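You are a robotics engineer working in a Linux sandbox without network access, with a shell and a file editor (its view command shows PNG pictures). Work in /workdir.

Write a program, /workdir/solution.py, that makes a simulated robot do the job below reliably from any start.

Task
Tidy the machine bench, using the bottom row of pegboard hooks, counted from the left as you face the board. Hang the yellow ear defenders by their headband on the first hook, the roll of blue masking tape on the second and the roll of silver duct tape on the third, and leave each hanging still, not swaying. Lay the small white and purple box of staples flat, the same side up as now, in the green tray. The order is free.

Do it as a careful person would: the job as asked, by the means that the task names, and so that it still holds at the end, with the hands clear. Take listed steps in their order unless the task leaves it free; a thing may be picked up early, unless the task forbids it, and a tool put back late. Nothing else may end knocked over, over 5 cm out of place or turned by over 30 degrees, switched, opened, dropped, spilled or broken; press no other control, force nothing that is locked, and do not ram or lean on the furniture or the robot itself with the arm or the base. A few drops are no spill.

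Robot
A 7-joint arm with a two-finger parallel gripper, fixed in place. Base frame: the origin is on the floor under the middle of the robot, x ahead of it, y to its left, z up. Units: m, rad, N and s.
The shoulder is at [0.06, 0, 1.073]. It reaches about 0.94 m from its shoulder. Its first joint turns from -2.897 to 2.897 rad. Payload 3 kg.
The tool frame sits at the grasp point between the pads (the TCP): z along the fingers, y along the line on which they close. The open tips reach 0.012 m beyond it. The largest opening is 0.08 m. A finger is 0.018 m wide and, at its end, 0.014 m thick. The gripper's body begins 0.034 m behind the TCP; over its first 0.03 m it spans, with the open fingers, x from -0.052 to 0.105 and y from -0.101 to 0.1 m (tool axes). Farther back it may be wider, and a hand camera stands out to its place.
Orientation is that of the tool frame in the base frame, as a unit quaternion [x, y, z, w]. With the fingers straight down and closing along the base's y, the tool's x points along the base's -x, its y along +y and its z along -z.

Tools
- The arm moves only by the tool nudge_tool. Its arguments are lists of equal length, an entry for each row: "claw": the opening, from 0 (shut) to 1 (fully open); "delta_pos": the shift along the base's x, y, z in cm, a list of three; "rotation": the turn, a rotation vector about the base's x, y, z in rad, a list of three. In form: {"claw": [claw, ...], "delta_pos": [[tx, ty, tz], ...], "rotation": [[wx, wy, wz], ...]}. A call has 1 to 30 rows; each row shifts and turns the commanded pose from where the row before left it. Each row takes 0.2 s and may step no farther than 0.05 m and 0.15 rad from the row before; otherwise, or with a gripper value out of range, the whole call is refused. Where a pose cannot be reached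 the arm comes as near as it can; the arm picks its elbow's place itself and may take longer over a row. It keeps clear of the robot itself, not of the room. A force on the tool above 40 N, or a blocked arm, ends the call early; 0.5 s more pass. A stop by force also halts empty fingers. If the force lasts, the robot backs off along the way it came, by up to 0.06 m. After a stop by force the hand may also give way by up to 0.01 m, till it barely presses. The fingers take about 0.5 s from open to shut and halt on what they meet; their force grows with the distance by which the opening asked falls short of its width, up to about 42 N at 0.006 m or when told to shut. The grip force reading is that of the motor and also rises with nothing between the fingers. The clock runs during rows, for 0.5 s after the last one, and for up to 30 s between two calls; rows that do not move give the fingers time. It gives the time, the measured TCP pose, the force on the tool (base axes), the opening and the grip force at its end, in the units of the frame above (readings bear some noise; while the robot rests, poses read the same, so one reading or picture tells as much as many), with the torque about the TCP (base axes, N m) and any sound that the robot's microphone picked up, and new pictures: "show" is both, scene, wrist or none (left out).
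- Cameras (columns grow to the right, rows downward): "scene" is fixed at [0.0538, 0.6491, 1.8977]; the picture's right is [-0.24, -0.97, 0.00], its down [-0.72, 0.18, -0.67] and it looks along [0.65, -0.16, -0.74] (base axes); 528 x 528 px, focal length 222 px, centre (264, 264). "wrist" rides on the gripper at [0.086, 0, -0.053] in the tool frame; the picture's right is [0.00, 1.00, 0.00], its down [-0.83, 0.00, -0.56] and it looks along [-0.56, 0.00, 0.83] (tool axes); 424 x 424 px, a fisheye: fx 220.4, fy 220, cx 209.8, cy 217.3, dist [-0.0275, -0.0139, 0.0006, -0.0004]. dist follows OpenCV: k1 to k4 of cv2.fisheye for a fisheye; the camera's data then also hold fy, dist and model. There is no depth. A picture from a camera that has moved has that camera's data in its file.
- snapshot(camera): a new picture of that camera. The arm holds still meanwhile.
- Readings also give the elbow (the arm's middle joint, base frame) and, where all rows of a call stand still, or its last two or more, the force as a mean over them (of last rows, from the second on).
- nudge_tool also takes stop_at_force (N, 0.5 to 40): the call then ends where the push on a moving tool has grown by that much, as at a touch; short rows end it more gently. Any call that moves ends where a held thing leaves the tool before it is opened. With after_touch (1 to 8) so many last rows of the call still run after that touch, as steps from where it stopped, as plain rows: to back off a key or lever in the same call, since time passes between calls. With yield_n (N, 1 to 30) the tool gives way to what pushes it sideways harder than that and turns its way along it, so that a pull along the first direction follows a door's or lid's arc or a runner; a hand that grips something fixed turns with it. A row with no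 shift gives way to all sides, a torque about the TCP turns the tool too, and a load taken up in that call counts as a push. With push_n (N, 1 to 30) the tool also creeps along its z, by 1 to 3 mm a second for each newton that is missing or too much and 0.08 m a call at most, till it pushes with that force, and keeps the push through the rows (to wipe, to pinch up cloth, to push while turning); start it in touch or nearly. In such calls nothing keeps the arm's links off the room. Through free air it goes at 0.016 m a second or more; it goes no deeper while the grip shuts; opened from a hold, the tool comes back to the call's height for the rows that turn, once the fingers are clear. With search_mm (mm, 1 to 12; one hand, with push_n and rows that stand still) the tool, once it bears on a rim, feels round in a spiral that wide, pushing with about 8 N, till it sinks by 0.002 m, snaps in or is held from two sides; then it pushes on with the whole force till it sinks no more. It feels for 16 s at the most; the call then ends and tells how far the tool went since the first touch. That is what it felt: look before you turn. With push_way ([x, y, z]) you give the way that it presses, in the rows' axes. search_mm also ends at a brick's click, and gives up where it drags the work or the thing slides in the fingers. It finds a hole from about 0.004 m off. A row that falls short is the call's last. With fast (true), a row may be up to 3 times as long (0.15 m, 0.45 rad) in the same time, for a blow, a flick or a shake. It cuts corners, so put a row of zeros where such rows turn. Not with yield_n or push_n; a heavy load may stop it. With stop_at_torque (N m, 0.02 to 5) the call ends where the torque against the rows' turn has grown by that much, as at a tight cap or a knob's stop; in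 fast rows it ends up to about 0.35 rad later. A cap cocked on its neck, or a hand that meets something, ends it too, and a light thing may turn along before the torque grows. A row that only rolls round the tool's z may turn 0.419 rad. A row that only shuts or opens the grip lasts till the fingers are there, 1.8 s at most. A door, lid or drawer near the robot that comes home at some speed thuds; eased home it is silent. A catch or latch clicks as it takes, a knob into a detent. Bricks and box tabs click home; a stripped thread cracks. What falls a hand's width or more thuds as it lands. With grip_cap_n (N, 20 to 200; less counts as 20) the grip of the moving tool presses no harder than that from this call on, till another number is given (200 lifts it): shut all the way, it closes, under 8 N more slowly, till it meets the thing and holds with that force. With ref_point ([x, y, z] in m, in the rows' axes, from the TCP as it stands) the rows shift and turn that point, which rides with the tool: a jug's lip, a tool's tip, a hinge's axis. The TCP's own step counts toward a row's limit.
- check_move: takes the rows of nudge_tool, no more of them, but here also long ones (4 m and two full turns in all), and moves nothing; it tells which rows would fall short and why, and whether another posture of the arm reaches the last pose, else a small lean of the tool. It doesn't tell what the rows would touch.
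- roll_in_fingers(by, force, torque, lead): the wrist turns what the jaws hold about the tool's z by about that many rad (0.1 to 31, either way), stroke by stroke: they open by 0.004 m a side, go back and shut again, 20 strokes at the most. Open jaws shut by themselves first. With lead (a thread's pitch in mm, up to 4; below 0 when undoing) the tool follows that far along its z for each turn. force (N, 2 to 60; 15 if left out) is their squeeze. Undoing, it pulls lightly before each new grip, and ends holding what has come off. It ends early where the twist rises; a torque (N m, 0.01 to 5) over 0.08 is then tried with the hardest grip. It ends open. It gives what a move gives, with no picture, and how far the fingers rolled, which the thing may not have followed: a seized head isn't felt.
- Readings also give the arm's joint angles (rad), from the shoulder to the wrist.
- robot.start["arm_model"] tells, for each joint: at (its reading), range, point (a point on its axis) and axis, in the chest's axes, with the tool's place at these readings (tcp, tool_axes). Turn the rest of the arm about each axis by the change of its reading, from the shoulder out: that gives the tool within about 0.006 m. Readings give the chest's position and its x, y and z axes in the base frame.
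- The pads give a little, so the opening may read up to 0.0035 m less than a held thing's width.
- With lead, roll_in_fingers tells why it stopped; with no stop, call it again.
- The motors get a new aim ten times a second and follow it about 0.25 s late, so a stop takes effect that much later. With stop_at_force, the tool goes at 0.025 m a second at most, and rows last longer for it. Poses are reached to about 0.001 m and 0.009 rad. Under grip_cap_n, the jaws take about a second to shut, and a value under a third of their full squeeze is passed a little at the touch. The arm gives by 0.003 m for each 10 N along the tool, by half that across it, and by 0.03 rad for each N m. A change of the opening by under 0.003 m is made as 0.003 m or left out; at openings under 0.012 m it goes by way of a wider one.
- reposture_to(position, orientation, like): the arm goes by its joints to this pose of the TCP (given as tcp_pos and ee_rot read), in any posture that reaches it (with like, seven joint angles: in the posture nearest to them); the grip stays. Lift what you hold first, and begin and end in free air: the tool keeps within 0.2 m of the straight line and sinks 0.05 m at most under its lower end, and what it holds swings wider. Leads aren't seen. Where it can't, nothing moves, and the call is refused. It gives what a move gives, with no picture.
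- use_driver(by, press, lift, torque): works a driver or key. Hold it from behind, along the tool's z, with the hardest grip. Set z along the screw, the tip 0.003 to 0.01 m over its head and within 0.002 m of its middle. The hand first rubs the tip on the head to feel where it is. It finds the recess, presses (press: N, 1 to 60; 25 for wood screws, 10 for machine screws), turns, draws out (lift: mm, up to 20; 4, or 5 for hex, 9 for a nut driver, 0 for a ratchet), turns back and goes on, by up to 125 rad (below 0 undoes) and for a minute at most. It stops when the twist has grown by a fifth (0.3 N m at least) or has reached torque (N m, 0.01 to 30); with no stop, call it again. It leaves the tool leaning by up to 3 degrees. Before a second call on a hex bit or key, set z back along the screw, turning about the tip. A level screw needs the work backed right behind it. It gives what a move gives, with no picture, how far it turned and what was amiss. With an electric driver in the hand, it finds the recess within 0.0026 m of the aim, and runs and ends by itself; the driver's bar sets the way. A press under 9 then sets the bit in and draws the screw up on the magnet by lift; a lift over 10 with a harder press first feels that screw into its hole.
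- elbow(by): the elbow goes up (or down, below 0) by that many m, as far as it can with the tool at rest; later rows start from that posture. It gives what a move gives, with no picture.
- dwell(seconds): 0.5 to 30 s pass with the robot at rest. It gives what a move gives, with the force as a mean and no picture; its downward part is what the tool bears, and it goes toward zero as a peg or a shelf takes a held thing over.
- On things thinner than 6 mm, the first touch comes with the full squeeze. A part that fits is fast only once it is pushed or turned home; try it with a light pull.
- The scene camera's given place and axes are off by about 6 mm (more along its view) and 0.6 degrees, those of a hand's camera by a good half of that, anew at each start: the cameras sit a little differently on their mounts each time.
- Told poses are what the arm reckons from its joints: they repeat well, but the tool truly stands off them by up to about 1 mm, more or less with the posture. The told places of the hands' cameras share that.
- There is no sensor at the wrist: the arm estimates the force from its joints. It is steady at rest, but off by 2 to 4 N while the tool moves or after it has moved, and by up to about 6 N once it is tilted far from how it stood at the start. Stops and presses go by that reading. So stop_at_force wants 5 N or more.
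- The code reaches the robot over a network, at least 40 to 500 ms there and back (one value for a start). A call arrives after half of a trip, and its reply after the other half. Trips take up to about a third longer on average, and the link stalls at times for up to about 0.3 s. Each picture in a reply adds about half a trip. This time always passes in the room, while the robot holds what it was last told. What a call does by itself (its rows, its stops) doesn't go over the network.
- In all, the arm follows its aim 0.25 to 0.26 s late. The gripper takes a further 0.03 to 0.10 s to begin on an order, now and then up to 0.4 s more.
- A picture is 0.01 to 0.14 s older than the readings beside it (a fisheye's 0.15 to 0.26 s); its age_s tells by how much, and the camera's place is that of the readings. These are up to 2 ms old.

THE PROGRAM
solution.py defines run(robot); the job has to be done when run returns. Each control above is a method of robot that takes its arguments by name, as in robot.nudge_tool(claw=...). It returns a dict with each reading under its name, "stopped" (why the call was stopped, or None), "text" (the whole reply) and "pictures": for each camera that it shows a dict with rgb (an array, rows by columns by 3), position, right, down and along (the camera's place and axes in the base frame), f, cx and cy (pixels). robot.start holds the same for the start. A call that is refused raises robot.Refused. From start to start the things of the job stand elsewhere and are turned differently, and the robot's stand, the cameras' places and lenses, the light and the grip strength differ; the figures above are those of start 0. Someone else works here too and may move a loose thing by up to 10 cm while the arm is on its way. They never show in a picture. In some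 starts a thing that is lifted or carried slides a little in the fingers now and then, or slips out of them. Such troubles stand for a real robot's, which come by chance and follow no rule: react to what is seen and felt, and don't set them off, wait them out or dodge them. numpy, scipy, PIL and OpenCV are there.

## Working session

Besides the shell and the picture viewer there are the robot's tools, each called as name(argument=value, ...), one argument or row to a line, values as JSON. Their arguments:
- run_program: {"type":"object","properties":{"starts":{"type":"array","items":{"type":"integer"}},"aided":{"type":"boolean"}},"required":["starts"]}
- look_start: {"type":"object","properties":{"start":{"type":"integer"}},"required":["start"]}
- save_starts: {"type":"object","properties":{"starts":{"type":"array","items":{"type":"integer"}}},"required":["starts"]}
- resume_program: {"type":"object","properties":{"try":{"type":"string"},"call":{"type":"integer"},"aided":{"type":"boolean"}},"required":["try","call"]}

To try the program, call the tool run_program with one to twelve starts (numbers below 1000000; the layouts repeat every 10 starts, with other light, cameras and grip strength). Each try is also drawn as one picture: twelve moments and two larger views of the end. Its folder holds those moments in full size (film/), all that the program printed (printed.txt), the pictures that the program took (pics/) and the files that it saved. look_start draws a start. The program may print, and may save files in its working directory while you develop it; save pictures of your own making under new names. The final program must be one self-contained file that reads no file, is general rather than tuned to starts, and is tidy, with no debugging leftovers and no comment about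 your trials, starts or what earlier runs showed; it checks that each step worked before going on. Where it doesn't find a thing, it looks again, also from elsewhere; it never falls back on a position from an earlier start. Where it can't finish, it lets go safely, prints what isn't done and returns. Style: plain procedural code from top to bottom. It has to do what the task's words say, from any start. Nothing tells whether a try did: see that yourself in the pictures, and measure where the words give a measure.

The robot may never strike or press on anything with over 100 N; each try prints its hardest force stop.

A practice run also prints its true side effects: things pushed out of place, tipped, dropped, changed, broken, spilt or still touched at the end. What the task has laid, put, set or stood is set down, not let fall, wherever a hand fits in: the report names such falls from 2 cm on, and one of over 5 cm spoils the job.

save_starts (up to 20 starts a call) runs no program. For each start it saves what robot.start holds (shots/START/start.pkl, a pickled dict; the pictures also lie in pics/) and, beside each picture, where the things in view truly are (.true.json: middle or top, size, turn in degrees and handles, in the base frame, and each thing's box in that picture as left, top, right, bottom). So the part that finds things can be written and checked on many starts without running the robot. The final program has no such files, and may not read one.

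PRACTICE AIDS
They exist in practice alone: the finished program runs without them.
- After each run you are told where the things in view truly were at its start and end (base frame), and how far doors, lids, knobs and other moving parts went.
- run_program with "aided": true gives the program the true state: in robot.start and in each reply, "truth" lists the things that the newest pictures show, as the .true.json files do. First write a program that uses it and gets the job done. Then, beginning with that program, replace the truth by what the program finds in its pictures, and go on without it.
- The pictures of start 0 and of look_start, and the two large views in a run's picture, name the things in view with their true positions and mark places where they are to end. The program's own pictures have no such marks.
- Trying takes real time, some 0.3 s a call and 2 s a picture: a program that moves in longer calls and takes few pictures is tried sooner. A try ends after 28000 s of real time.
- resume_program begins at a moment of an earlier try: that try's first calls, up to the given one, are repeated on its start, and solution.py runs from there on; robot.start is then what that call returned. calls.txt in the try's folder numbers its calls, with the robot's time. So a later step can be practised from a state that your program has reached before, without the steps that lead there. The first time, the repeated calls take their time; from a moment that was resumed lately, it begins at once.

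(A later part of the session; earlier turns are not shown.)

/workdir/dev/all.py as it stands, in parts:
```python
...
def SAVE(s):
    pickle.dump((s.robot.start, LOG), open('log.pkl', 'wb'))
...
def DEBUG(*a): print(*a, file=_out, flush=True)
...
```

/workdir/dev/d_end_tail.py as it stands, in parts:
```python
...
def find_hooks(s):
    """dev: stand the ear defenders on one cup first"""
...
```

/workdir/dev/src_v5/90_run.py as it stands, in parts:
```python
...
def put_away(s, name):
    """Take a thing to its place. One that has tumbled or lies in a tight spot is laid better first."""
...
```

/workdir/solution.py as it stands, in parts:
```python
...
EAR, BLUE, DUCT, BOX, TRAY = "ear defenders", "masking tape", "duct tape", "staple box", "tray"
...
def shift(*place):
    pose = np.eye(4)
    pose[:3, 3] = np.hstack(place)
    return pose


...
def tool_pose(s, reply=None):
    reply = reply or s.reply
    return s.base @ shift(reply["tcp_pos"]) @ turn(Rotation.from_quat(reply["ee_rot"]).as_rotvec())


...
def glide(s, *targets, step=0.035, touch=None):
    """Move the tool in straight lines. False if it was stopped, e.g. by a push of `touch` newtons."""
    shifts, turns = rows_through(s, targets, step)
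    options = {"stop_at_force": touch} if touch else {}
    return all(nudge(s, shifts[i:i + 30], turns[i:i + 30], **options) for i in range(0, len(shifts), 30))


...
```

View /workdir/dev/z.png

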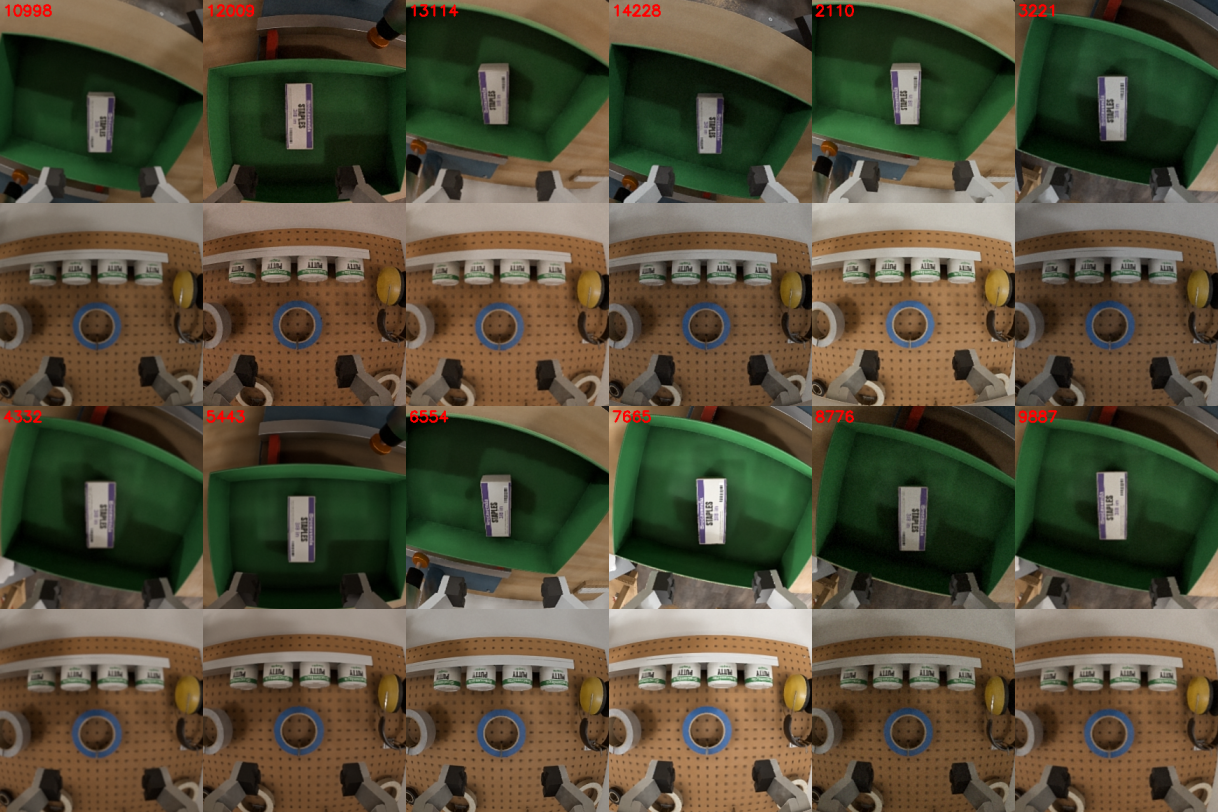

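run_program(
  starts=[20030,31141,42252,53363,64474,75585,86696,97707,108818,219929,330037,441146],
)

```text
start 20030: the program ran to its end; ended at 266 s after 121 calls; force stops 0; side effects: none; picture: runs/027_start20030/film.png
truly, at the start (base frame, m): ear defenders middle [0.629, 0.322, 0.921], turned 141.0 degrees; bottom left pegboard hook top [0.36, 0.81, 1.503], turned -45.0 degrees; masking tape middle [0.383, 0.39, 0.892], turned 108.0 degrees; bottom second pegboard hook top [0.551, 0.642, 1.502], turned -45.0 degrees; duct tape middle [0.351, 0.17, 0.904], turned 33.0 degrees; bottom third pegboard hook top [0.701, 0.468, 1.503], turned -45.0 degrees; staple box middle [0.499, 0.197, 0.892], turned 133.0 degrees; offcuts tray inside top [0.573, -0.021, 0.928], turned 135.0 degrees; borer feed lever middle [0.756, -0.097, 1.324], turned to -0.0 degrees (shut 0.0, open 60.0); borer quill middle [0.746, 0.011, 1.114], slid to -0.0 (shut 0.0, open 0.05); borer spindle middle [0.746, 0.011, 1.018], turned to 0.0 degrees (shut 0.0, open 360.0); offcuts tray middle [0.573, -0.021, 0.96], turned 135.0 degrees; masking tape middle [0.899, 0.307, 1.465], turned 124.0 degrees; putty jar middle [0.624, 0.535, 1.335], turned -44.0 degrees
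truly, at the end (base frame, m): ear defenders middle [0.354, 0.809, 1.418], turned -52.0 degrees; bottom left pegboard hook top [0.36, 0.81, 1.503], turned -45.0 degrees; masking tape middle [0.551, 0.642, 1.465], turned -46.0 degrees; bottom second pegboard hook top [0.551, 0.642, 1.502], turned -45.0 degrees; duct tape middle [0.701, 0.469, 1.466], turned 132.0 degrees; bottom third pegboard hook top [0.701, 0.468, 1.503], turned -45.0 degrees; staple box middle [0.578, 0.01, 0.94], turned -118.0 degrees; offcuts tray inside top [0.573, -0.021, 0.928], turned 135.0 degrees; putty jar middle [0.509, 0.649, 1.335], turned -51.0 degrees; putty jar middle [0.566, 0.592, 1.335], turned -49.0 degrees; putty jar middle [0.449, 0.708, 1.335], turned -46.0 degrees; putty jar middle [0.624, 0.535, 1.335], turned -44.0 degrees; masking tape middle [0.647, 0.558, 1.669], turned 124.0 degrees; masking tape middle [0.379, 0.829, 1.668], turned 125.0 degrees
truly, parts that move: borer feed lever turns from 0 (shut) to 60 (open) degrees: -0 at the start, -0 to -0 on the way, -0 at the end; borer quill slides from 0 (shut) to 50 (open) mm: -0 at the start, -0 to -0 on the way, -0 at the end; borer spindle turns from 0 (shut) to 360 (open) degrees: 0 at the start, 0 to 0 on the way, 0 at the end; borer switch turns from -24 (shut) to 24 (open) degrees: -24 at the start, -24 to -24 on the way, -24 at the end; nailer contact tip slides from 0 (shut) to 6 (open) mm: -0 at the start, -0 to -0 on the way, -0 at the end; nailer trigger slides from 0 (shut) to 8 (open) mm: -0 at the start, -0 to -0 on the way, -0 at the end
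All is done.

start 31141: the program ran to its end; ended at 298 s after 116 calls; force stops 0; side effects: none; picture: runs/027_start31141/film.png
truly, at the start (base frame, m): ear defenders middle [0.723, -0.243, 0.921], turned 35.0 degrees; bottom left pegboard hook top [0.877, 0.268, 1.503], turned -90.0 degrees; masking tape middle [0.455, -0.027, 0.892], turned -56.0 degrees; bottom second pegboard hook top [0.893, 0.014, 1.502], turned -90.0 degrees; duct tape middle [0.396, -0.196, 0.904], turned -16.0 degrees; bottom third pegboard hook top [0.877, -0.214, 1.503], turned -90.0 degrees; staple box middle [0.62, 0.027, 0.892], turned 85.0 degrees; offcuts tray inside top [0.44, -0.47, 0.928], turned 90.0 degrees; putty jar middle [0.869, -0.032, 1.335], turned -94.0 degrees; putty jar middle [0.869, -0.113, 1.335], turned -89.0 degrees; putty jar middle [0.868, 0.049, 1.335], turned -96.0 degrees; putty jar middle [0.868, 0.134, 1.335], turned -91.0 degrees
truly, at the end (base frame, m): ear defenders middle [0.873, 0.269, 1.418], turned -82.0 degrees; bottom left pegboard hook top [0.877, 0.268, 1.503], turned -90.0 degrees; masking tape middle [0.896, 0.015, 1.463], turned 89.0 degrees; bottom second pegboard hook top [0.893, 0.014, 1.502], turned -90.0 degrees; duct tape middle [0.88, -0.214, 1.466], turned 78.0 degrees; bottom third pegboard hook top [0.877, -0.214, 1.503], turned -90.0 degrees; staple box middle [0.43, -0.453, 0.94], turned 17.0 degrees; offcuts tray inside top [0.44, -0.47, 0.928], turned 90.0 degrees; putty jar middle [0.868, 0.049, 1.335], turned -96.0 degrees; putty jar middle [0.869, -0.032, 1.335], turned -94.0 degrees; putty jar middle [0.868, 0.134, 1.335], turned -91.0 degrees; putty jar middle [0.869, -0.113,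 1.335], turned -89.0 degrees; masking tape middle [0.903, -0.113, 1.669], turned 79.0 degrees; masking tape middle [0.904, 0.268, 1.668], turned 80.0 degrees
truly, parts that move: borer switch turns from -24 (shut) to 24 (open) degrees: -24 at the start, -24 to -24 on the way, -24 at the end; borer quill slides from 0 (shut) to 50 (open) mm: -0 at the start, -0 to -0 on the way, -0 at the end; borer spindle turns from 0 (shut) to 360 (open) degrees: 0 at the start, 0 to 0 on the way, 0 at the end; nailer contact tip slides from 0 (shut) to 6 (open) mm: -0 at the start, -0 to -0 on the way, -0 at the end; nailer trigger slides from 0 (shut) to 8 (open) mm: -0 at the start, -0 to -0 on the way, -0 at the end; borer feed lever turns from 0 (shut) to 60 (open) degrees: -0 at the start, -0 to -0 on the way, -0 at the end
All is done.

start 42252: the program ran to its end; ended at 391 s after 164 calls; force stops 0; side effects: none; picture: runs/027_start42252/film.png
truly, at the start (base frame, m): ear defenders middle [0.516, 0.332, 0.921], turned 45.0 degrees; bottom left pegboard hook top [0.324, 0.845, 1.503], turned -45.0 degrees; masking tape middle [0.233, 0.378, 0.892], turned 72.0 degrees; bottom second pegboard hook top [0.516, 0.677, 1.502], turned -45.0 degrees; duct tape middle [0.301, 0.12, 0.904], turned -157.0 degrees; bottom third pegboard hook top [0.665, 0.504, 1.503], turned -45.0 degrees; staple box middle [0.378, 0.277, 0.892], turned -13.0 degrees; offcuts tray inside top [0.537, 0.014, 0.928], turned 135.0 degrees; borer feed lever middle [0.721, -0.062, 1.324], turned to -0.0 degrees (shut 0.0, open 60.0); borer quill middle [0.711, 0.046, 1.114], slid to -0.0 (shut 0.0, open 0.05); borer spindle middle [0.711, 0.046, 1.018], turned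 to 0.0 degrees (shut 0.0, open 360.0); offcuts tray middle [0.537, 0.014, 0.96], turned 135.0 degrees
truly, at the end (base frame, m): ear defenders middle [0.317, 0.844, 1.418], turned -50.0 degrees; bottom left pegboard hook top [0.324, 0.845, 1.503], turned -45.0 degrees; masking tape middle [0.516, 0.678, 1.465], turned 145.0 degrees; bottom second pegboard hook top [0.516, 0.677, 1.502], turned -45.0 degrees; duct tape middle [0.666, 0.504, 1.465], turned 135.0 degrees; bottom third pegboard hook top [0.665, 0.504, 1.503], turned -45.0 degrees; putty jar middle [0.473, 0.684, 1.335], turned -51.0 degrees; putty jar middle [0.531, 0.627, 1.335], turned -49.0 degrees; putty jar middle [0.413, 0.744, 1.335], turned -46.0 degrees; putty jar middle [0.588, 0.57, 1.335], turned -44.0 degrees; masking tape middle [0.612, 0.594, 1.669], turned 124.0 degrees; masking tape middle [0.343, 0.864, 1.668], turned 125.0 degrees
truly, parts that move: borer feed lever turns from 0 (shut) to 60 (open) degrees: -0 at the start, -0 to -0 on the way, -0 at the end; borer quill slides from 0 (shut) to 50 (open) mm: -0 at the start, -0 to -0 on the way, -0 at the end; borer spindle turns from 0 (shut) to 360 (open) degrees: 0 at the start, 0 to 0 on the way, 0 at the end; borer switch turns from -24 (shut) to 24 (open) degrees: -24 at the start, -24 to -24 on the way, -24 at the end; nailer contact tip slides from 0 (shut) to 6 (open) mm: -0 at the start, -0 to -0 on the way, -0 at the end; nailer trigger slides from 0 (shut) to 8 (open) mm: -0 at the start, -0 to -0 on the way, -0 at the end
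Trouble: the duct tape slipped out of the fingers.
Trouble: the staple box slipped out of the fingers.
All is done.

start 53363: the program ran to its end; ended at 292 s after 123 calls; force stops 0; side effects: none; picture: runs/027_start53363/film.png
truly, at the start (base frame, m): ear defenders middle [0.59, 0.27, 0.921], turned -116.0 degrees; bottom left pegboard hook top [0.36, 0.81, 1.503], turned -45.0 degrees; masking tape middle [0.231, 0.293, 0.892], turned 16.0 degrees; bottom second pegboard hook top [0.551, 0.642, 1.502], turned -45.0 degrees; duct tape middle [0.353, 0.162, 0.904], turned -144.0 degrees; bottom third pegboard hook top [0.701, 0.468, 1.503], turned -45.0 degrees; staple box middle [0.359, 0.452, 0.892], turned -90.0 degrees; offcuts tray inside top [0.573, -0.021, 0.928], turned 135.0 degrees; borer switch middle [0.704, -0.032, 1.236], turned to -24.0 degrees (shut -24.0, open 24.0); borer feed lever middle [0.756, -0.097, 1.324], turned to -0.0 degrees (shut 0.0, open 60.0); borer quill middle [0.746, 0.011, 1.114], slid to -0.0 (shut 0.0, open 0.05); borer spindle middle [0.746, 0.011, 1.018], turned to 0.0 degrees (shut 0.0, open 360.0); offcuts tray middle [0.573, -0.021, 0.96], turned 135.0 degrees
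truly, at the end (base frame, m): ear defenders middle [0.354, 0.805, 1.418], turned -37.0 degrees; bottom left pegboard hook top [0.36, 0.81, 1.503], turned -45.0 degrees; masking tape middle [0.553, 0.643, 1.463], turned 135.0 degrees; bottom second pegboard hook top [0.551, 0.642, 1.502], turned -45.0 degrees; duct tape middle [0.701, 0.468, 1.466], turned -47.0 degrees; bottom third pegboard hook top [0.701, 0.468, 1.503], turned -45.0 degrees; putty jar middle [0.509, 0.649, 1.335], turned -51.0 degrees; putty jar middle [0.566, 0.592, 1.335], turned -49.0 degrees; putty jar middle [0.449, 0.708, 1.335], turned -46.0 degrees; putty jar middle [0.624, 0.535, 1.335], turned -44.0 degrees; masking tape middle [0.647, 0.558, 1.669], turned 124.0 degrees; masking tape middle [0.379, 0.829, 1.668], turned 125.0 degrees
truly, parts that move: borer switch turns from -24 (shut) to 24 (open) degrees: -24 at the start, -24 to -24 on the way, -24 at the end; borer feed lever turns from 0 (shut) to 60 (open) degrees: -0 at the start, -0 to -0 on the way, -0 at the end; borer quill slides from 0 (shut) to 50 (open) mm: -0 at the start, -0 to -0 on the way, -0 at the end; borer spindle turns from 0 (shut) to 360 (open) degrees: 0 at the start, 0 to 0 on the way, 0 at the end; nailer contact tip slides from 0 (shut) to 6 (open) mm: -0 at the start, -0 to -0 on the way, -0 at the end; nailer trigger slides from 0 (shut) to 8 (open) mm: -0 at the start, -0 to -0 on the way, -0 at the end
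All is done.

start 64474: the program ran to its end; ended at 434 s after 208 calls; force stops 0; side effects: none; picture: runs/027_start64474/film.png
truly, at the start (base frame, m): ear defenders middle [0.661, -0.095, 0.921], turned 82.0 degrees; bottom left pegboard hook top [0.827, 0.418, 1.503], turned -90.0 degrees; masking tape middle [0.331, 0.151, 0.892], turned 11.0 degrees; bottom second pegboard hook top [0.843, 0.164, 1.502], turned -90.0 degrees; duct tape middle [0.414, -0.065, 0.904], turned 55.0 degrees; bottom third pegboard hook top [0.827, -0.064, 1.503], turned -90.0 degrees; staple box middle [0.8, 0.073, 0.892], turned 170.0 degrees; offcuts tray inside top [0.39, -0.32, 0.928], turned 90.0 degrees; putty jar middle [0.819, 0.037, 1.335], turned -89.0 degrees; putty jar middle [0.819, 0.118, 1.335], turned -94.0 degrees; putty jar middle [0.818, 0.199, 1.335], turned -96.0 degrees
truly, at the end (base frame, m): ear defenders middle [0.82, 0.422, 1.418], turned -95.0 degrees; bottom left pegboard hook top [0.827, 0.418, 1.503], turned -90.0 degrees; masking tape middle [0.844, 0.165, 1.464], turned 91.0 degrees; bottom second pegboard hook top [0.843, 0.164, 1.502], turned -90.0 degrees; duct tape middle [0.828, -0.064, 1.465], turned 85.0 degrees; bottom third pegboard hook top [0.827, -0.064, 1.503], turned -90.0 degrees; staple box middle [0.415, -0.301, 0.94], turned -163.0 degrees; offcuts tray inside top [0.39, -0.32, 0.928], turned 90.0 degrees; putty jar middle [0.818, 0.199, 1.335], turned -96.0 degrees; putty jar middle [0.819, 0.118, 1.335], turned -94.0 degrees; putty jar middle [0.818, 0.284, 1.335], turned -91.0 degrees; putty jar middle [0.819, 0.037, 1.335], turned -89.0 degrees; masking tape middle [0.853, 0.037, 1.669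], turned 79.0 degrees; masking tape middle [0.854, 0.418, 1.668], turned 80.0 degrees
truly, parts that move: borer switch turns from -24 (shut) to 24 (open) degrees: -24 at the start, -24 to -24 on the way, -24 at the end; borer quill slides from 0 (shut) to 50 (open) mm: -0 at the start, -0 to -0 on the way, -0 at the end; borer spindle turns from 0 (shut) to 360 (open) degrees: 0 at the start, 0 to 0 on the way, 0 at the end; nailer contact tip slides from 0 (shut) to 6 (open) mm: -0 at the start, -0 to -0 on the way, -0 at the end; nailer trigger slides from 0 (shut) to 8 (open) mm: -0 at the start, -0 to -0 on the way, -0 at the end; borer feed lever turns from 0 (shut) to 60 (open) degrees: -0 at the start, -0 to -0 on the way, -0 at the end
Trouble: the duct tape slipped out of the fingers.
Trouble: the duct tape slipped out of the fingers.
Trouble: the duct tape slipped out of the fingers.
Trouble: the duct tape slipped out of the fingers.
All is done.

start 75585: the program ran to its end; ended at 283 s after 121 calls; force stops 0; side effects: none; picture: runs/027_start75585/film.png
truly, at the start (base frame, m): ear defenders middle [0.613, 0.433, 0.921], turned -12.0 degrees; bottom left pegboard hook top [0.36, 0.81, 1.503], turned -45.0 degrees; masking tape middle [0.205, 0.288, 0.892], turned -9.0 degrees; bottom second pegboard hook top [0.551, 0.642, 1.502], turned -45.0 degrees; duct tape middle [0.371, 0.199, 0.904], turned 39.0 degrees; bottom third pegboard hook top [0.701, 0.468, 1.503], turned -45.0 degrees; staple box middle [0.375, 0.445, 0.892], turned -37.0 degrees; offcuts tray inside top [0.573, -0.021, 0.928], turned 135.0 degrees; borer switch middle [0.704, -0.032, 1.236], turned to -24.0 degrees (shut -24.0, open 24.0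); borer feed lever middle [0.756, -0.097, 1.324], turned to -0.0 degrees (shut 0.0, open 60.0); borer quill middle [0.746, 0.011, 1.114], slid to -0.0 (shut 0.0, open 0.05); borer spindle middle [0.746, 0.011, 1.018], turned to 0.0 degrees (shut 0.0, open 360.0); offcuts tray middle [0.573, -0.021, 0.96], turned 135.0 degrees
truly, at the end (base frame, m): ear defenders middle [0.357, 0.806, 1.418], turned -34.0 degrees; bottom left pegboard hook top [0.36, 0.81, 1.503], turned -45.0 degrees; masking tape middle [0.551, 0.642, 1.464], turned 130.0 degrees; bottom second pegboard hook top [0.551, 0.642, 1.502], turned -45.0 degrees; duct tape middle [0.701, 0.469, 1.465], turned 128.0 degrees; bottom third pegboard hook top [0.701, 0.468, 1.503], turned -45.0 degrees; putty jar middle [0.509, 0.649, 1.335], turned -51.0 degrees; putty jar middle [0.566, 0.592, 1.335], turned -49.0 degrees; putty jar middle [0.449, 0.708, 1.335], turned -46.0 degrees; putty jar middle [0.624, 0.535, 1.335], turned -44.0 degrees; masking tape middle [0.647, 0.558, 1.669], turned 124.0 degrees; masking tape middle [0.379, 0.829, 1.668], turned 125.0 degrees
truly, parts that move: borer switch turns from -24 (shut) to 24 (open) degrees: -24 at the start, -24 to -24 on the way, -24 at the end; borer feed lever turns from 0 (shut) to 60 (open) degrees: -0 at the start, -0 to -0 on the way, -0 at the end; borer quill slides from 0 (shut) to 50 (open) mm: -0 at the start, -0 to -0 on the way, -0 at the end; borer spindle turns from 0 (shut) to 360 (open) degrees: 0 at the start, 0 to 0 on the way, 0 at the end; nailer contact tip slides from 0 (shut) to 6 (open) mm: -0 at the start, -0 to -0 on the way, -0 at the end; nailer trigger slides from 0 (shut) to 8 (open) mm: -0 at the start, -0 to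 -0 on the way, -0 at the end
All is done.

start 86696: the program ran to its end; ended at 323 s after 132 calls; force stops 0; side effects: none; picture: runs/027_start86696/film.png
truly, at the start (base frame, m): ear defenders middle [0.595, 0.44, 0.921], turned 6.0 degrees; bottom left pegboard hook top [0.36, 0.81, 1.503], turned -45.0 degrees; masking tape middle [0.175, 0.248, 0.892], turned -103.0 degrees; bottom second pegboard hook top [0.551, 0.642, 1.502], turned -45.0 degrees; duct tape middle [0.355, 0.186, 0.904], turned 45.0 degrees; bottom third pegboard hook top [0.701, 0.468, 1.503], turned -45.0 degrees; staple box middle [0.447, 0.264, 0.892], turned -31.0 degrees; offcuts tray inside top [0.573, -0.021, 0.928], turned 135.0 degrees; borer quill middle [0.746, 0.011, 1.114], slid to -0.0 (shut 0.0, open 0.05); borer spindle middle [0.746, 0.011, 1.018], turned to 0.0 degrees (shut 0.0, open 360.0); offcuts tray middle [0.573, -0.021, 0.96], turned 135.0 degrees; masking tape middle [0.899, 0.307, 1.465], turned 124.0 degrees; putty jar middle [0.624, 0.535, 1.335], turned -44.0 degrees
truly, at the end (base frame, m): ear defenders middle [0.354, 0.803, 1.419], turned -36.0 degrees; bottom left pegboard hook top [0.36, 0.81, 1.503], turned -45.0 degrees; masking tape middle [0.552, 0.643, 1.464], turned -43.0 degrees; bottom second pegboard hook top [0.551, 0.642, 1.502], turned -45.0 degrees; duct tape middle [0.702, 0.47, 1.465], turned 130.0 degrees; bottom third pegboard hook top [0.701, 0.468, 1.503], turned -45.0 degrees; staple box middle [0.545, -0.025, 0.94], turned 63.0 degrees; putty jar middle [0.509, 0.649, 1.335], turned -51.0 degrees; putty jar middle [0.566, 0.592, 1.335], turned -49.0 degrees; putty jar middle [0.449, 0.708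, 1.335], turned -46.0 degrees; putty jar middle [0.624, 0.535, 1.335], turned -44.0 degrees; masking tape middle [0.647, 0.558, 1.669], turned 124.0 degrees; masking tape middle [0.379, 0.829, 1.668], turned 125.0 degrees
truly, parts that move: borer quill slides from 0 (shut) to 50 (open) mm: -0 at the start, -0 to -0 on the way, -0 at the end; borer spindle turns from 0 (shut) to 360 (open) degrees: 0 at the start, 0 to 0 on the way, 0 at the end; borer switch turns from -24 (shut) to 24 (open) degrees: -24 at the start, -24 to -24 on the way, -24 at the end; borer feed lever turns from 0 (shut) to 60 (open) degrees: -0 at the start, -0 to -0 on the way, -0 at the end; nailer contact tip slides from 0 (shut) to 6 (open) mm: -0 at the start, -0 to -0 on the way, -0 at the end; nailer trigger slides from 0 (shut) to 8 (open) mm: -0 at the start, -0 to -0 on the way, -0 at the end
All is done.

start 97707: the program ran to its end; ended at 279 s after 117 calls; force stops 0; side effects: none; picture: runs/027_start97707/film.png
truly, at the start (base frame, m): ear defenders middle [0.578, 0.308, 0.921], turned 46.0 degrees; bottom left pegboard hook top [0.36, 0.81, 1.503], turned -45.0 degrees; masking tape middle [0.177, 0.268, 0.892], turned -67.0 degrees; bottom second pegboard hook top [0.551, 0.642, 1.502], turned -45.0 degrees; duct tape middle [0.291, 0.117, 0.904], turned -171.0 degrees; bottom third pegboard hook top [0.701, 0.468, 1.503], turned -45.0 degrees; staple box middle [0.253, 0.569, 0.892], turned -57.0 degrees; offcuts tray inside top [0.573, -0.021, 0.928], turned 135.0 degrees; borer switch middle [0.704, -0.032, 1.236], turned to -24.0 degrees (shut -24.0, open 24.0); borer feed lever middle [0.756, -0.097, 1.324], turned to -0.0 degrees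 (shut 0.0, open 60.0); borer quill middle [0.746, 0.011, 1.114], slid to -0.0 (shut 0.0, open 0.05); borer spindle middle [0.746, 0.011, 1.018], turned to 0.0 degrees (shut 0.0, open 360.0); offcuts tray middle [0.573, -0.021, 0.96], turned 135.0 degrees
truly, at the end (base frame, m): ear defenders middle [0.355, 0.804, 1.419], turned -37.0 degrees; bottom left pegboard hook top [0.36, 0.81, 1.503], turned -45.0 degrees; masking tape middle [0.552, 0.643, 1.464], turned -38.0 degrees; bottom second pegboard hook top [0.551, 0.642, 1.502], turned -45.0 degrees; duct tape middle [0.702, 0.469, 1.465], turned -50.0 degrees; bottom third pegboard hook top [0.701, 0.468, 1.503], turned -45.0 degrees; putty jar middle [0.509, 0.649, 1.335], turned -51.0 degrees; putty jar middle [0.566, 0.592, 1.335], turned -49.0 degrees; putty jar middle [0.449, 0.708, 1.335], turned -46.0 degrees; putty jar middle [0.624, 0.535, 1.335], turned -44.0 degrees; masking tape middle [0.647, 0.558, 1.669], turned 124.0 degrees; masking tape middle [0.379, 0.829, 1.668], turned 125.0 degrees
truly, parts that move: borer switch turns from -24 (shut) to 24 (open) degrees: -24 at the start, -24 to -24 on the way, -24 at the end; borer feed lever turns from 0 (shut) to 60 (open) degrees: -0 at the start, -0 to -0 on the way, -0 at the end; borer quill slides from 0 (shut) to 50 (open) mm: -0 at the start, -0 to -0 on the way, -0 at the end; borer spindle turns from 0 (shut) to 360 (open) degrees: 0 at the start, 0 to 0 on the way, 0 at the end; nailer contact tip slides from 0 (shut) to 6 (open) mm: -0 at the start, -0 to -0 on the way, -0 at the end; nailer trigger slides from 0 (shut) to 8 (open) mm: -0 at the start, -0 to -0 on the way, -0 at the end
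All is done.

start 108818: the program ran to its end; ended at 297 s after 137 calls; force stops 0; side effects: none; picture: runs/027_start108818/film.png
truly, at the start (base frame, m): ear defenders middle [0.618, 0.322, 0.921], turned 126.0 degrees; bottom left pegboard hook top [0.36, 0.81, 1.503], turned -45.0 degrees; masking tape middle [0.25, 0.345, 0.892], turned 31.0 degrees; bottom second pegboard hook top [0.551, 0.642, 1.502], turned -45.0 degrees; duct tape middle [0.364, 0.221, 0.904], turned 148.0 degrees; bottom third pegboard hook top [0.701, 0.468, 1.503], turned -45.0 degrees; staple box middle [0.287, 0.601, 0.892], turned -29.0 degrees; offcuts tray inside top [0.573, -0.021, 0.928], turned 135.0 degrees; borer switch middle [0.704, -0.032, 1.236], turned to -24.0 degrees (shut -24.0, open 24.0); borer feed lever middle [0.756, -0.097, 1.324], turned to -0.0 degrees (shut 0.0, open 60.0); borer quill middle [0.746, 0.011, 1.114], slid to -0.0 (shut 0.0, open 0.05); borer spindle middle [0.746, 0.011, 1.018], turned to 0.0 degrees (shut 0.0, open 360.0); offcuts tray middle [0.573, -0.021, 0.96], turned 135.0 degrees
truly, at the end (base frame, m): ear defenders middle [0.356, 0.812, 1.418], turned -51.0 degrees; bottom left pegboard hook top [0.36, 0.81, 1.503], turned -45.0 degrees; masking tape middle [0.553, 0.644, 1.463], turned 135.0 degrees; bottom second pegboard hook top [0.551, 0.642, 1.502], turned -45.0 degrees; duct tape middle [0.702, 0.47, 1.466], turned 134.0 degrees; bottom third pegboard hook top [0.701, 0.468, 1.503], turned -45.0 degrees; putty jar middle [0.509, 0.649, 1.335], turned -51.0 degrees; putty jar middle [0.566, 0.592, 1.335], turned -49.0 degrees; putty jar middle [0.449, 0.708, 1.335], turned -46.0 degrees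; putty jar middle [0.624, 0.535, 1.335], turned -44.0 degrees; masking tape middle [0.647, 0.558, 1.669], turned 124.0 degrees; masking tape middle [0.379, 0.829, 1.668], turned 125.0 degrees
truly, parts that move: borer switch turns from -24 (shut) to 24 (open) degrees: -24 at the start, -24 to -24 on the way, -24 at the end; borer feed lever turns from 0 (shut) to 60 (open) degrees: -0 at the start, -0 to -0 on the way, -0 at the end; borer quill slides from 0 (shut) to 50 (open) mm: -0 at the start, -0 to -0 on the way, -0 at the end; borer spindle turns from 0 (shut) to 360 (open) degrees: 0 at the start, 0 to 0 on the way, 0 at the end; nailer contact tip slides from 0 (shut) to 6 (open) mm: -0 at the start, -0 to -0 on the way, -0 at the end; nailer trigger slides from 0 (shut) to 8 (open) mm: -0 at the start, -0 to -0 on the way, -0 at the end
Trouble: lost sight of the duct tape.
All is done.

start 219929: the program ran to its end; ended at 4595 s after 1241 calls; force stops 0; side effects: none; picture: runs/027_start219929/film.png
truly, at the start (base frame, m): ear defenders middle [0.681, -0.077, 0.921], turned -67.0 degrees; bottom left pegboard hook top [0.827, 0.418, 1.503], turned -90.0 degrees; masking tape middle [0.327, 0.128, 0.892], turned 122.0 degrees; bottom second pegboard hook top [0.843, 0.164, 1.502], turned -90.0 degrees; duct tape middle [0.315, -0.058, 0.904], turned -31.0 degrees; bottom third pegboard hook top [0.827, -0.064, 1.503], turned -90.0 degrees; staple box middle [0.577, 0.28, 0.892], turned -86.0 degrees; offcuts tray inside top [0.39, -0.32, 0.928], turned 90.0 degrees; putty jar middle [0.819, 0.037, 1.335], turned -89.0 degrees; putty jar middle [0.819, 0.118, 1.335], turned -94.0 degrees; putty jar middle [0.818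, 0.199, 1.335], turned -96.0 degrees; putty jar middle [0.818, 0.284, 1.335], turned -91.0 degrees
truly, at the end (base frame, m): ear defenders middle [0.82, 0.422, 1.418], turned -96.0 degrees; bottom left pegboard hook top [0.827, 0.418, 1.503], turned -90.0 degrees; masking tape middle [0.844, 0.164, 1.465], turned -98.0 degrees; bottom second pegboard hook top [0.843, 0.164, 1.502], turned -90.0 degrees; duct tape middle [0.827, -0.064, 1.466], turned 80.0 degrees; bottom third pegboard hook top [0.827, -0.064, 1.503], turned -90.0 degrees; staple box middle [0.427, -0.145, 0.892], turned 160.0 degrees; offcuts tray inside top [0.387, -0.33, 0.928], turned 91.0 degrees; offcuts tray middle [0.387, -0.33, 0.96], turned 91.0 degrees; borer quill middle [0.535, -0.42, 1.114], slid to -0.0 (shut 0.0, open 0.05); borer spindle middle [0.535, -0.42, 1.018], turned to 0.0 degrees (shut 0.0, open 360.0); borer switch middle [0.475, -0.42, 1.236], turned to -24.0 degrees (shut -24.0, open 24.0)
truly, parts that move: borer switch turns from -24 (shut) to 24 (open) degrees: -24 at the start, -24 to -24 on the way, -24 at the end; borer quill slides from 0 (shut) to 50 (open) mm: -0 at the start, -0 to -0 on the way, -0 at the end; borer spindle turns from 0 (shut) to 360 (open) degrees: 0 at the start, 0 to 0 on the way, 0 at the end; nailer contact tip slides from 0 (shut) to 6 (open) mm: -0 at the start, -0 to -0 on the way, -0 at the end; nailer trigger slides from 0 (shut) to 8 (open) mm: -0 at the start, -0 to -0 on the way, -0 at the end; borer feed lever turns from 0 (shut) to 60 (open) degrees: -0 at the start, -0 to -0 on the way, -0 at the end
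Trouble: the duct tape slipped out of the fingers.
Trouble: the staple box slipped out of the fingers.
Trouble: the staple box slipped out of the fingers.
Trouble: the staple box could not be laid ready.
Trouble: the staple box could not be laid ready.
Trouble: the staple box could not be laid ready.
Trouble: the staple box could not be laid ready.
Trouble: the staple box could not be laid ready.
Trouble: the staple box could not be laid ready.
Trouble: the staple box could not be laid ready.
Trouble: the staple box could not be laid ready.
Trouble: the staple box could not be laid ready.
Trouble: the staple box could not be laid ready.
Not done: staple box.

start 330037: the program ran to its end; ended at 313 s after 117 calls; force stops 0; side effects: none; picture: runs/027_start330037/film.png
truly, at the start (base frame, m): ear defenders middle [0.578, 0.308, 0.921], turned 46.0 degrees; bottom left pegboard hook top [0.36, 0.81, 1.503], turned -45.0 degrees; masking tape middle [0.177, 0.268, 0.892], turned -67.0 degrees; bottom second pegboard hook top [0.551, 0.642, 1.502], turned -45.0 degrees; duct tape middle [0.291, 0.117, 0.904], turned -171.0 degrees; bottom third pegboard hook top [0.701, 0.468, 1.503], turned -45.0 degrees; staple box middle [0.253, 0.569, 0.892], turned -57.0 degrees; offcuts tray inside top [0.573, -0.021, 0.928], turned 135.0 degrees; borer switch middle [0.704, -0.032, 1.236], turned to -24.0 degrees (shut -24.0, open 24.0); borer feed lever middle [0.756, -0.097, 1.324], turned to -0.0 degrees (shut 0.0, open 60.0); borer quill middle [0.746, 0.011, 1.114], slid to -0.0 (shut 0.0, open 0.05); borer spindle middle [0.746, 0.011, 1.018], turned to 0.0 degrees (shut 0.0, open 360.0); offcuts tray middle [0.573, -0.021, 0.96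], turned 135.0 degrees
truly, at the end (base frame, m): ear defenders middle [0.354, 0.802, 1.419], turned -38.0 degrees; bottom left pegboard hook top [0.36, 0.81, 1.503], turned -45.0 degrees; masking tape middle [0.553, 0.643, 1.463], turned -40.0 degrees; bottom second pegboard hook top [0.551, 0.642, 1.502], turned -45.0 degrees; duct tape middle [0.703, 0.47, 1.465], turned -50.0 degrees; bottom third pegboard hook top [0.701, 0.468, 1.503], turned -45.0 degrees; putty jar middle [0.509, 0.649, 1.335], turned -51.0 degrees; putty jar middle [0.566, 0.592, 1.335], turned -49.0 degrees; putty jar middle [0.449, 0.708, 1.335], turned -46.0 degrees; putty jar middle [0.624, 0.535, 1.335], turned -44.0 degrees; masking tape middle [0.647, 0.558, 1.669], turned 124.0 degrees; masking tape middle [0.379, 0.829, 1.668], turned 125.0 degrees
truly, parts that move: borer switch turns from -24 (shut) to 24 (open) degrees: -24 at the start, -24 to -24 on the way, -24 at the end; borer feed lever turns from 0 (shut) to 60 (open) degrees: -0 at the start, -0 to -0 on the way, -0 at the end; borer quill slides from 0 (shut) to 50 (open) mm: -0 at the start, -0 to -0 on the way, -0 at the end; borer spindle turns from 0 (shut) to 360 (open) degrees: 0 at the start, 0 to 0 on the way, 0 at the end; nailer contact tip slides from 0 (shut) to 6 (open) mm: -0 at the start, -0 to -0 on the way, -0 at the end; nailer trigger slides from 0 (shut) to 8 (open) mm: -0 at the start, -0 to -0 on the way, -0 at the end
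All is done.

start 441146: the program ran to its end; ended at 288 s after 116 calls; force stops 0; side effects: none; picture: runs/027_start441146/film.png
truly, at the start (base frame, m): ear defenders middle [0.595, 0.44, 0.921], turned 6.0 degrees; bottom left pegboard hook top [0.36, 0.81, 1.503], turned -45.0 degrees; masking tape middle [0.175, 0.248, 0.892], turned -103.0 degrees; bottom second pegboard hook top [0.551, 0.642, 1.502], turned -45.0 degrees; duct tape middle [0.355, 0.186, 0.904], turned 45.0 degrees; bottom third pegboard hook top [0.701, 0.468, 1.503], turned -45.0 degrees; staple box middle [0.447, 0.264, 0.892], turned -31.0 degrees; offcuts tray inside top [0.573, -0.021, 0.928], turned 135.0 degrees; borer quill middle [0.746, 0.011, 1.114], slid to -0.0 (shut 0.0, open 0.05); borer feed lever middle [0.756, -0.097, 1.324], turned to -0.0 degrees (shut 0.0, open 60.0); borer spindle middle [0.746, 0.011, 1.018], turned to 0.0 degrees (shut 0.0, open 360.0); offcuts tray middle [0.573, -0.021, 0.96], turned 135.0 degrees; masking tape middle [0.899, 0.307, 1.465], turned 124.0 degrees; putty jar middle [0.624, 0.535, 1.335], turned -44.0 degrees
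truly, at the end (base frame, m): ear defenders middle [0.356, 0.806, 1.418], turned -35.0 degrees; bottom left pegboard hook top [0.36, 0.81, 1.503], turned -45.0 degrees; masking tape middle [0.551, 0.642, 1.465], turned -44.0 degrees; bottom second pegboard hook top [0.551, 0.642, 1.502], turned -45.0 degrees; duct tape middle [0.702, 0.469, 1.465], turned 130.0 degrees; bottom third pegboard hook top [0.701, 0.468, 1.503], turned -45.0 degrees; putty jar middle [0.509, 0.649, 1.335], turned -51.0 degrees; putty jar middle [0.566, 0.592, 1.335], turned -49.0 degrees; putty jar middle [0.449, 0.708, 1.335], turned -46.0 degrees; putty jar middle [0.624, 0.535, 1.335], turned -44.0 degrees; masking tape middle [0.647, 0.558, 1.669], turned 124.0 degrees; masking tape middle [0.379, 0.829, 1.668], turned 125.0 degrees
truly, parts that move: borer quill slides from 0 (shut) to 50 (open) mm: -0 at the start, -0 to -0 on the way, -0 at the end; borer feed lever turns from 0 (shut) to 60 (open) degrees: -0 at the start, -0 to -0 on the way, -0 at the end; borer spindle turns from 0 (shut) to 360 (open) degrees: 0 at the start, 0 to 0 on the way, 0 at the end; borer switch turns from -24 (shut) to 24 (open) degrees: -24 at the start, -24 to -24 on the way, -24 at the end; nailer contact tip slides from 0 (shut) to 6 (open) mm: -0 at the start, -0 to -0 on the way, -0 at the end; nailer trigger slides from 0 (shut) to 8 (open) mm: -0 at the start, -0 to -0 on the way, -0 at the end
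All is done.
```

```bash
cd /workdir/runs/027_start219929; head -3 calls.txt | cut -c1-300; sed -n '120,215p' calls.txt | cut -c1-110; ls pics | wc -l
```

```text
1 1.7 s nudge_tool
2 3.7 s nudge_tool
3 5.6 s reposture_to
120 288.1 s reposture_to
121 289.7 s nudge_tool
122 290.8 s nudge_tool
123 296.0 s nudge_tool
124 297.0 s nudge_tool
125 300.5 s nudge_tool
126 302.1 s nudge_tool
127 305.4 s nudge_tool
128 306.6 s nudge_tool
129 308.4 s nudge_tool
130 311.7 s reposture_to
131 312.7 s nudge_tool
132 315.0 s reposture_to
133 316.0 s nudge_tool
134 318.5 s reposture_to
135 319.5 s nudge_tool
136 321.1 s reposture_to
137 323.3 s reposture_to
138 325.0 s nudge_tool
139 329.1 s reposture_to
140 331.1 s reposture_to
141 332.7 s nudge_tool
142 333.9 s nudge_tool
143 339.2 s nudge_tool
144 340.2 s nudge_tool
145 343.7 s nudge_tool
146 345.3 s nudge_tool
147 348.5 s nudge_tool
148 356.4 s nudge_tool
149 357.6 s nudge_tool
150 359.4 s nudge_tool
151 363.4 s reposture_to
152 364.4 s nudge_tool
153 366.6 s reposture_to
154 367.6 s nudge_tool
155 370.1 s reposture_to
156 371.1 s nudge_tool
157 372.9 s reposture_to
158 374.5 s reposture_to
159 375.5 s nudge_tool
160 402.9 s reposture_to
161 404.6 s nudge_tool
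162 405.6 s nudge_tool
163 410.5 s nudge_tool
164 411.6 s nudge_tool
165 415.1 s nudge_tool
166 420.3 s nudge_tool
167 423.5 s nudge_tool
168 425.3 s nudge_tool
169 428.4 s reposture_to
170 429.6 s nudge_tool
171 431.9 s reposture_to
172 433.0 s nudge_tool
173 435.4 s reposture_to
174 436.4 s nudge_tool
175 438.4 s reposture_to
176 439.9 s reposture_to
177 440.9 s nudge_tool
178 471.6 s reposture_to
179 473.4 s nudge_tool
180 474.4 s nudge_tool
181 479.4 s nudge_tool
182 480.4 s nudge_tool
183 483.9 s nudge_tool
184 489.1 s nudge_tool
185 492.3 s nudge_tool
186 494.2 s nudge_tool
187 497.6 s reposture_to
188 498.6 s nudge_tool
189 500.9 s reposture_to
190 502.0 s nudge_tool
191 504.4 s reposture_to
192 505.4 s nudge_tool
193 508.0 s reposture_to
194 509.4 s reposture_to
195 510.5 s nudge_tool
196 544.2 s reposture_to
197 546.0 s nudge_tool
198 547.1 s nudge_tool
199 551.9 s nudge_tool
200 552.9 s nudge_tool
201 556.4 s nudge_tool
202 561.7 s nudge_tool
203 564.8 s nudge_tool
204 566.6 s nudge_tool
205 569.7 s reposture_to
206 570.7 s nudge_tool
207 573.0 s reposture_to
208 574.2 s nudge_tool
209 576.6 s reposture_to
210 577.6 s nudge_tool
211 579.3 s reposture_to
212 581.5 s reposture_to
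213 583.2 s nudge_tool
214 614.4 s reposture_to
215 616.2 s nudge_tool
814
```

View /workdir/runs/027_start219929/film.png

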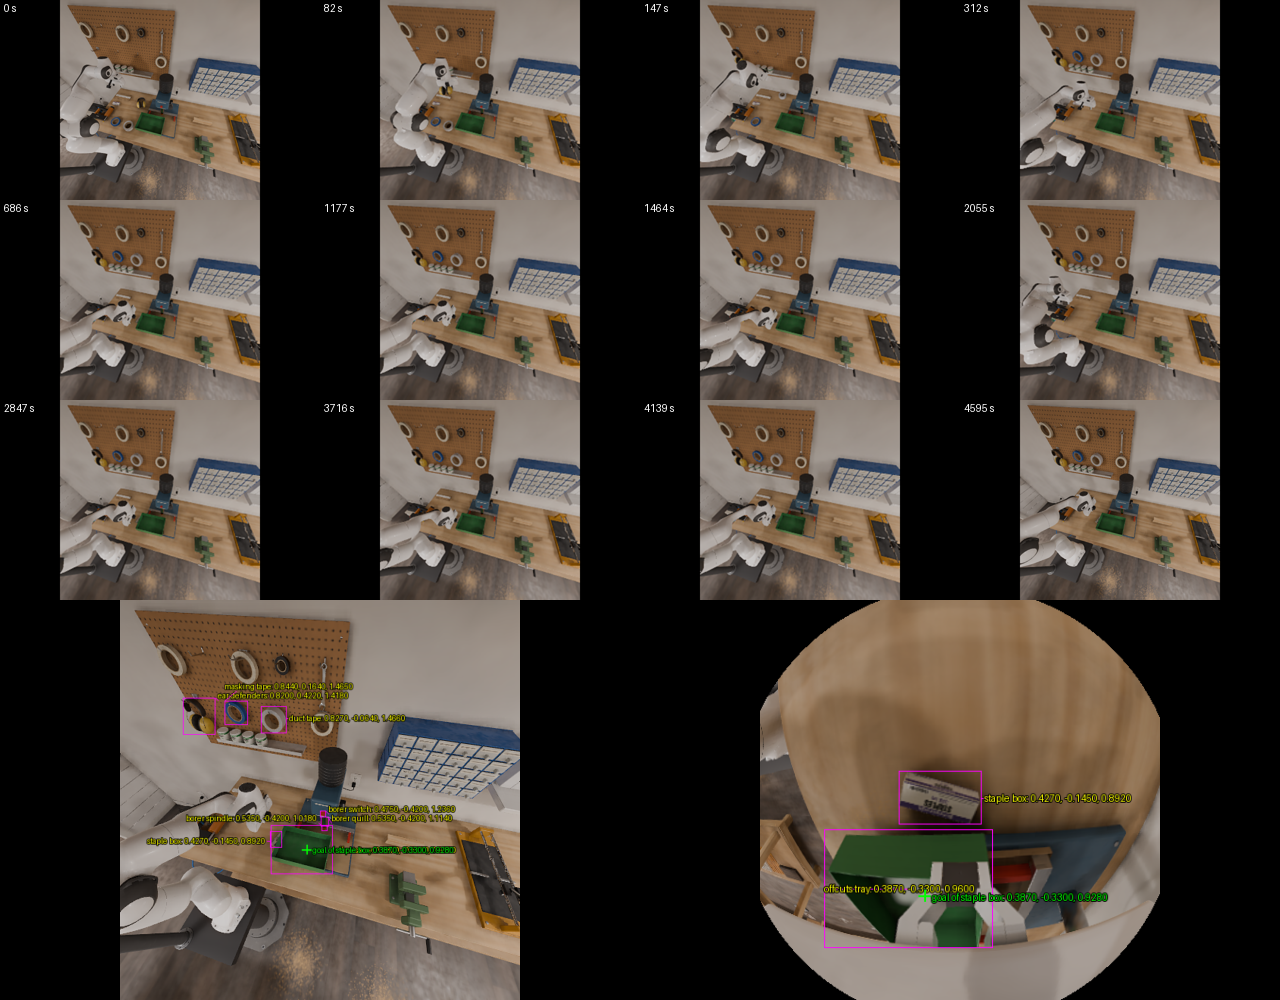

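```bash
cd /workdir/dev; cp ../solution.py final_v1.py; cat d_end_tail.py | head -40; cat > d_box_tail.py <<'EOF'


def run(robot):
    s = SimpleNamespace(robot=robot, reply=robot.start, base=np.eye(4), mount=np.eye(4), knows_room=False,
                        opening=0.08, held=None, places={}, doubtful=set(), blocked=[], undisturbed=False, label_up=1,
                        to_do=[BOX])
    s.white = np.median(robot.start["pictures"]["wrist"]["rgb"][388:408, 170:250].reshape(-1, 3), axis=0) + 2
    glide(s, shift(0, 0, 0.12) @ tool_pose(s))
    s.hooks = find_hooks(s)
    try:
        put_away(s, BOX)
    except RuntimeError as e:
        DEBUG("TROUBLE", e)
    SAVE(s)
EOF
cat src/90_run.py d_box_tail.py > d_box.py; ./build.sh d_box.py; ls /workdir/runs/027_start219929/pics | sed -n '100,130p' | tr '\n' ' '
```

```text
_find_hooks = find_hooks
def find_hooks(s):
    """dev: stand the ear defenders on one cup first"""
    s.hooks = _find_hooks(s)
    rng = np.random.default_rng(int(s.robot.start['pictures']['wrist']['rgb'].sum()))
    survey(s, set(s.to_do))
    try:
        approach(s, EAR)
        pick_up(s, EAR)
        for _ in range(3000):
            P = shift(rng.uniform(-0.2, -0.08), rng.uniform(-0.6, -0.45), 0.006) @ turn(Z, rng.uniform(0, 6.28)) @ resting(EAR, ON_END if rng.random() < 0.5 else inv(ON_END), BENCH_TOP)
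            T = P @ inv(s.in_hand)
            hand = moved(T, hand_points(0.07))
            if T[2, 3] < P[2, 3] or box_gaps(FURNITURE, hand).min() < 0.02 or room_round(s, EAR, P) < 0.01 or crowding(s, shift(0, 0, 0.002) @ T, EAR, 0.07) > 10: continue
            if posture_for(s, shift(-0.05, 0, 0.15) @ T, T)[0] < 4: break
        else:
            raise RuntimeError("no pose")
        travel(s, shift(-0.05, 0, 0.15) @ T, T)
        glide(s, T, step=0.01)
        s.held = None
        set_fingers(s, 0.062)
        DEBUG("SCATTERED", EAR, P[:3, 3])
        glide(s, T @ shift(0, 0, -0.06), shift(0, 0, 0.17) @ T @ shift(0, 0, -0.06), step=0.01)
    except (RuntimeError, s.robot.Refused) as trouble:
        DEBUG("scatter trouble", trouble)
        back_off(s)
    s.places = {}
    return s.hooks
1065_wrist.png 1068_wrist.json 1068_wrist.png 1071_wrist.json 1071_wrist.png 1073_wrist.json 1073_wrist.png 1079_wrist.json 1079_wrist.png 107_wrist.json 107_wrist.png 1081_wrist.json 1081_wrist.png 1083_wrist.json 1083_wrist.png 1086_wrist.json 1086_wrist.png 1089_wrist.json 1089_wrist.png 1091_wrist.json 1091_wrist.png 1099_wrist.json 1099_wrist.png 1101_wrist.json 1101_wrist.png 1103_wrist.json 1103_wrist.png 1106_wrist.json 1106_wrist.png 1109_wrist.json 1109_wrist.png 
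```

resume_program(
  try="027_start219929",
  call=152,
  aided=true,
)

```text
start 219929: the program crashed; ended at 434 s after 32 calls; force stops 0; side effects: staple box tipped; picture: runs/028_start219929/film.png
truly, at the start (base frame, m): ear defenders middle [0.681, -0.077, 0.921], turned -67.0 degrees; bottom left pegboard hook top [0.827, 0.418, 1.503], turned -90.0 degrees; masking tape middle [0.327, 0.128, 0.892], turned 122.0 degrees; bottom second pegboard hook top [0.843, 0.164, 1.502], turned -90.0 degrees; duct tape middle [0.315, -0.058, 0.904], turned -31.0 degrees; bottom third pegboard hook top [0.827, -0.064, 1.503], turned -90.0 degrees; staple box middle [0.577, 0.28, 0.892], turned -86.0 degrees; offcuts tray inside top [0.39, -0.32, 0.928], turned 90.0 degrees; putty jar middle [0.819, 0.037, 1.335], turned -89.0 degrees; putty jar middle [0.819, 0.118, 1.335], turned -94.0 degrees; putty jar middle [0.818, 0.199, 1.335], turned -96.0 degrees; putty jar middle [0.818, 0.284, 1.335], turned -91.0 degrees
truly, at the end (base frame, m): ear defenders middle [0.819, 0.421, 1.418], turned -97.0 degrees; bottom left pegboard hook top [0.827, 0.418, 1.503], turned -90.0 degrees; masking tape middle [0.844, 0.164, 1.465], turned -99.0 degrees; bottom second pegboard hook top [0.843, 0.164, 1.502], turned -90.0 degrees; duct tape middle [0.827, -0.064, 1.466], turned 87.0 degrees; bottom third pegboard hook top [0.827, -0.064, 1.503], turned -90.0 degrees; staple box middle [0.347, -0.074, 0.892], turned -151.0 degrees; offcuts tray inside top [0.39, -0.32, 0.928], turned 90.0 degrees; putty jar middle [0.819, 0.037, 1.335], turned -89.0 degrees; putty jar middle [0.819, 0.118, 1.335], turned -94.0 degrees; masking tape middle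 [0.853, 0.037, 1.669], turned 79.0 degrees; putty jar middle [0.818, 0.199, 1.335], turned -96.0 degrees; insulating tape middle [0.858, -0.141, 1.688], turned 79.0 degrees; masking tape middle [0.853, -0.318, 1.465], turned 79.0 degrees; putty jar middle [0.818, 0.284, 1.335], turned -91.0 degrees; spanner middle [0.859, -0.318, 1.622], turned 168.0 degrees
truly, parts that move: borer switch turns from -24 (shut) to 24 (open) degrees: -24 at the start, -24 to -24 on the way, -24 at the end; borer quill slides from 0 (shut) to 50 (open) mm: -0 at the start, -0 to -0 on the way, -0 at the end; borer spindle turns from 0 (shut) to 360 (open) degrees: 0 at the start, 0 to 0 on the way, 0 at the end; nailer contact tip slides from 0 (shut) to 6 (open) mm: -0 at the start, -0 to -0 on the way, -0 at the end; nailer trigger slides from 0 (shut) to 8 (open) mm: -0 at the start, -0 to -0 on the way, -0 at the end; borer feed lever turns from 0 (shut) to 60 (open) degrees: -0 at the start, -0 to -0 on the way, -0 at the end
Traceback (most recent call last):
  File "solution.py", line 1335, in run
    s.hooks = find_hooks(s)
              ~~~~~~~~~~^^^
  File "solution.py", line 651, in find_hooks
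    raise RuntimeError("the hooks were not found")
RuntimeError: the hooks were not found
```

```bash
cd /workdir/runs/027_start219929; cat pics/107_wrist.json | head -c 600; echo; ls pics/*.png | sed 's/.*\///; s/_wrist.png//' | sort -n | awk '$1>130 && $1<330' | tr '\n' ' '; cat > /workdir/dev/mont2.py <<'EOF'
import sys, cv2, numpy as np, glob
d='/workdir/runs/'+sys.argv[1]+'/pics/'
ims=[]
for n in sys.argv[2:]:
    im=cv2.imread(glob.glob(d+f'{int(n):03d}_wrist.png')[0])[30:370,42:382]; im=cv2.resize(im,(255,255),interpolation=cv2.INTER_AREA); cv2.putText(im,n,(4,20),0,0.6,(0,0,255),2); ims.append(im)
while len(ims)%6: ims.append(0*ims[0])
cv2.imwrite('/workdir/dev/z.png',np.vstack([np.hstack(ims[i:i+6]) for i in range(0,len(ims),6)]))
EOF
```

```text
{"position": [0.8199, -0.1139, 1.0505], "right": [-0.7022, -0.712, 0.0026], "down": [-0.6768, 0.6685, 0.3082], "along": [-0.2213, 0.2146, -0.9514], "f": 220.4, "cx": 209.8, "cy": 217.3, "fy": 220.0, "dist": [-0.0275, -0.0139, 0.0006, -0.0004], "model": "fisheye", "age_s": 0.198}
131 139 148 149 150 154 157 165 167 169 172 177 179 188 190 193 196 200 202 209 211 213 216 220 222 229 231 233 236 240 242 248 251 253 256 260 262 268 270 273 276 280 282 288 290 292 296 299 302 309 311 313 316 320 322 328 
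```

```bash
cd /workdir/dev; python mont2.py 027_start219929 154 157 165 167 177 179 188 190 200 202 209 211 220 222 229 231 240 242
```

```text
(no output)
```

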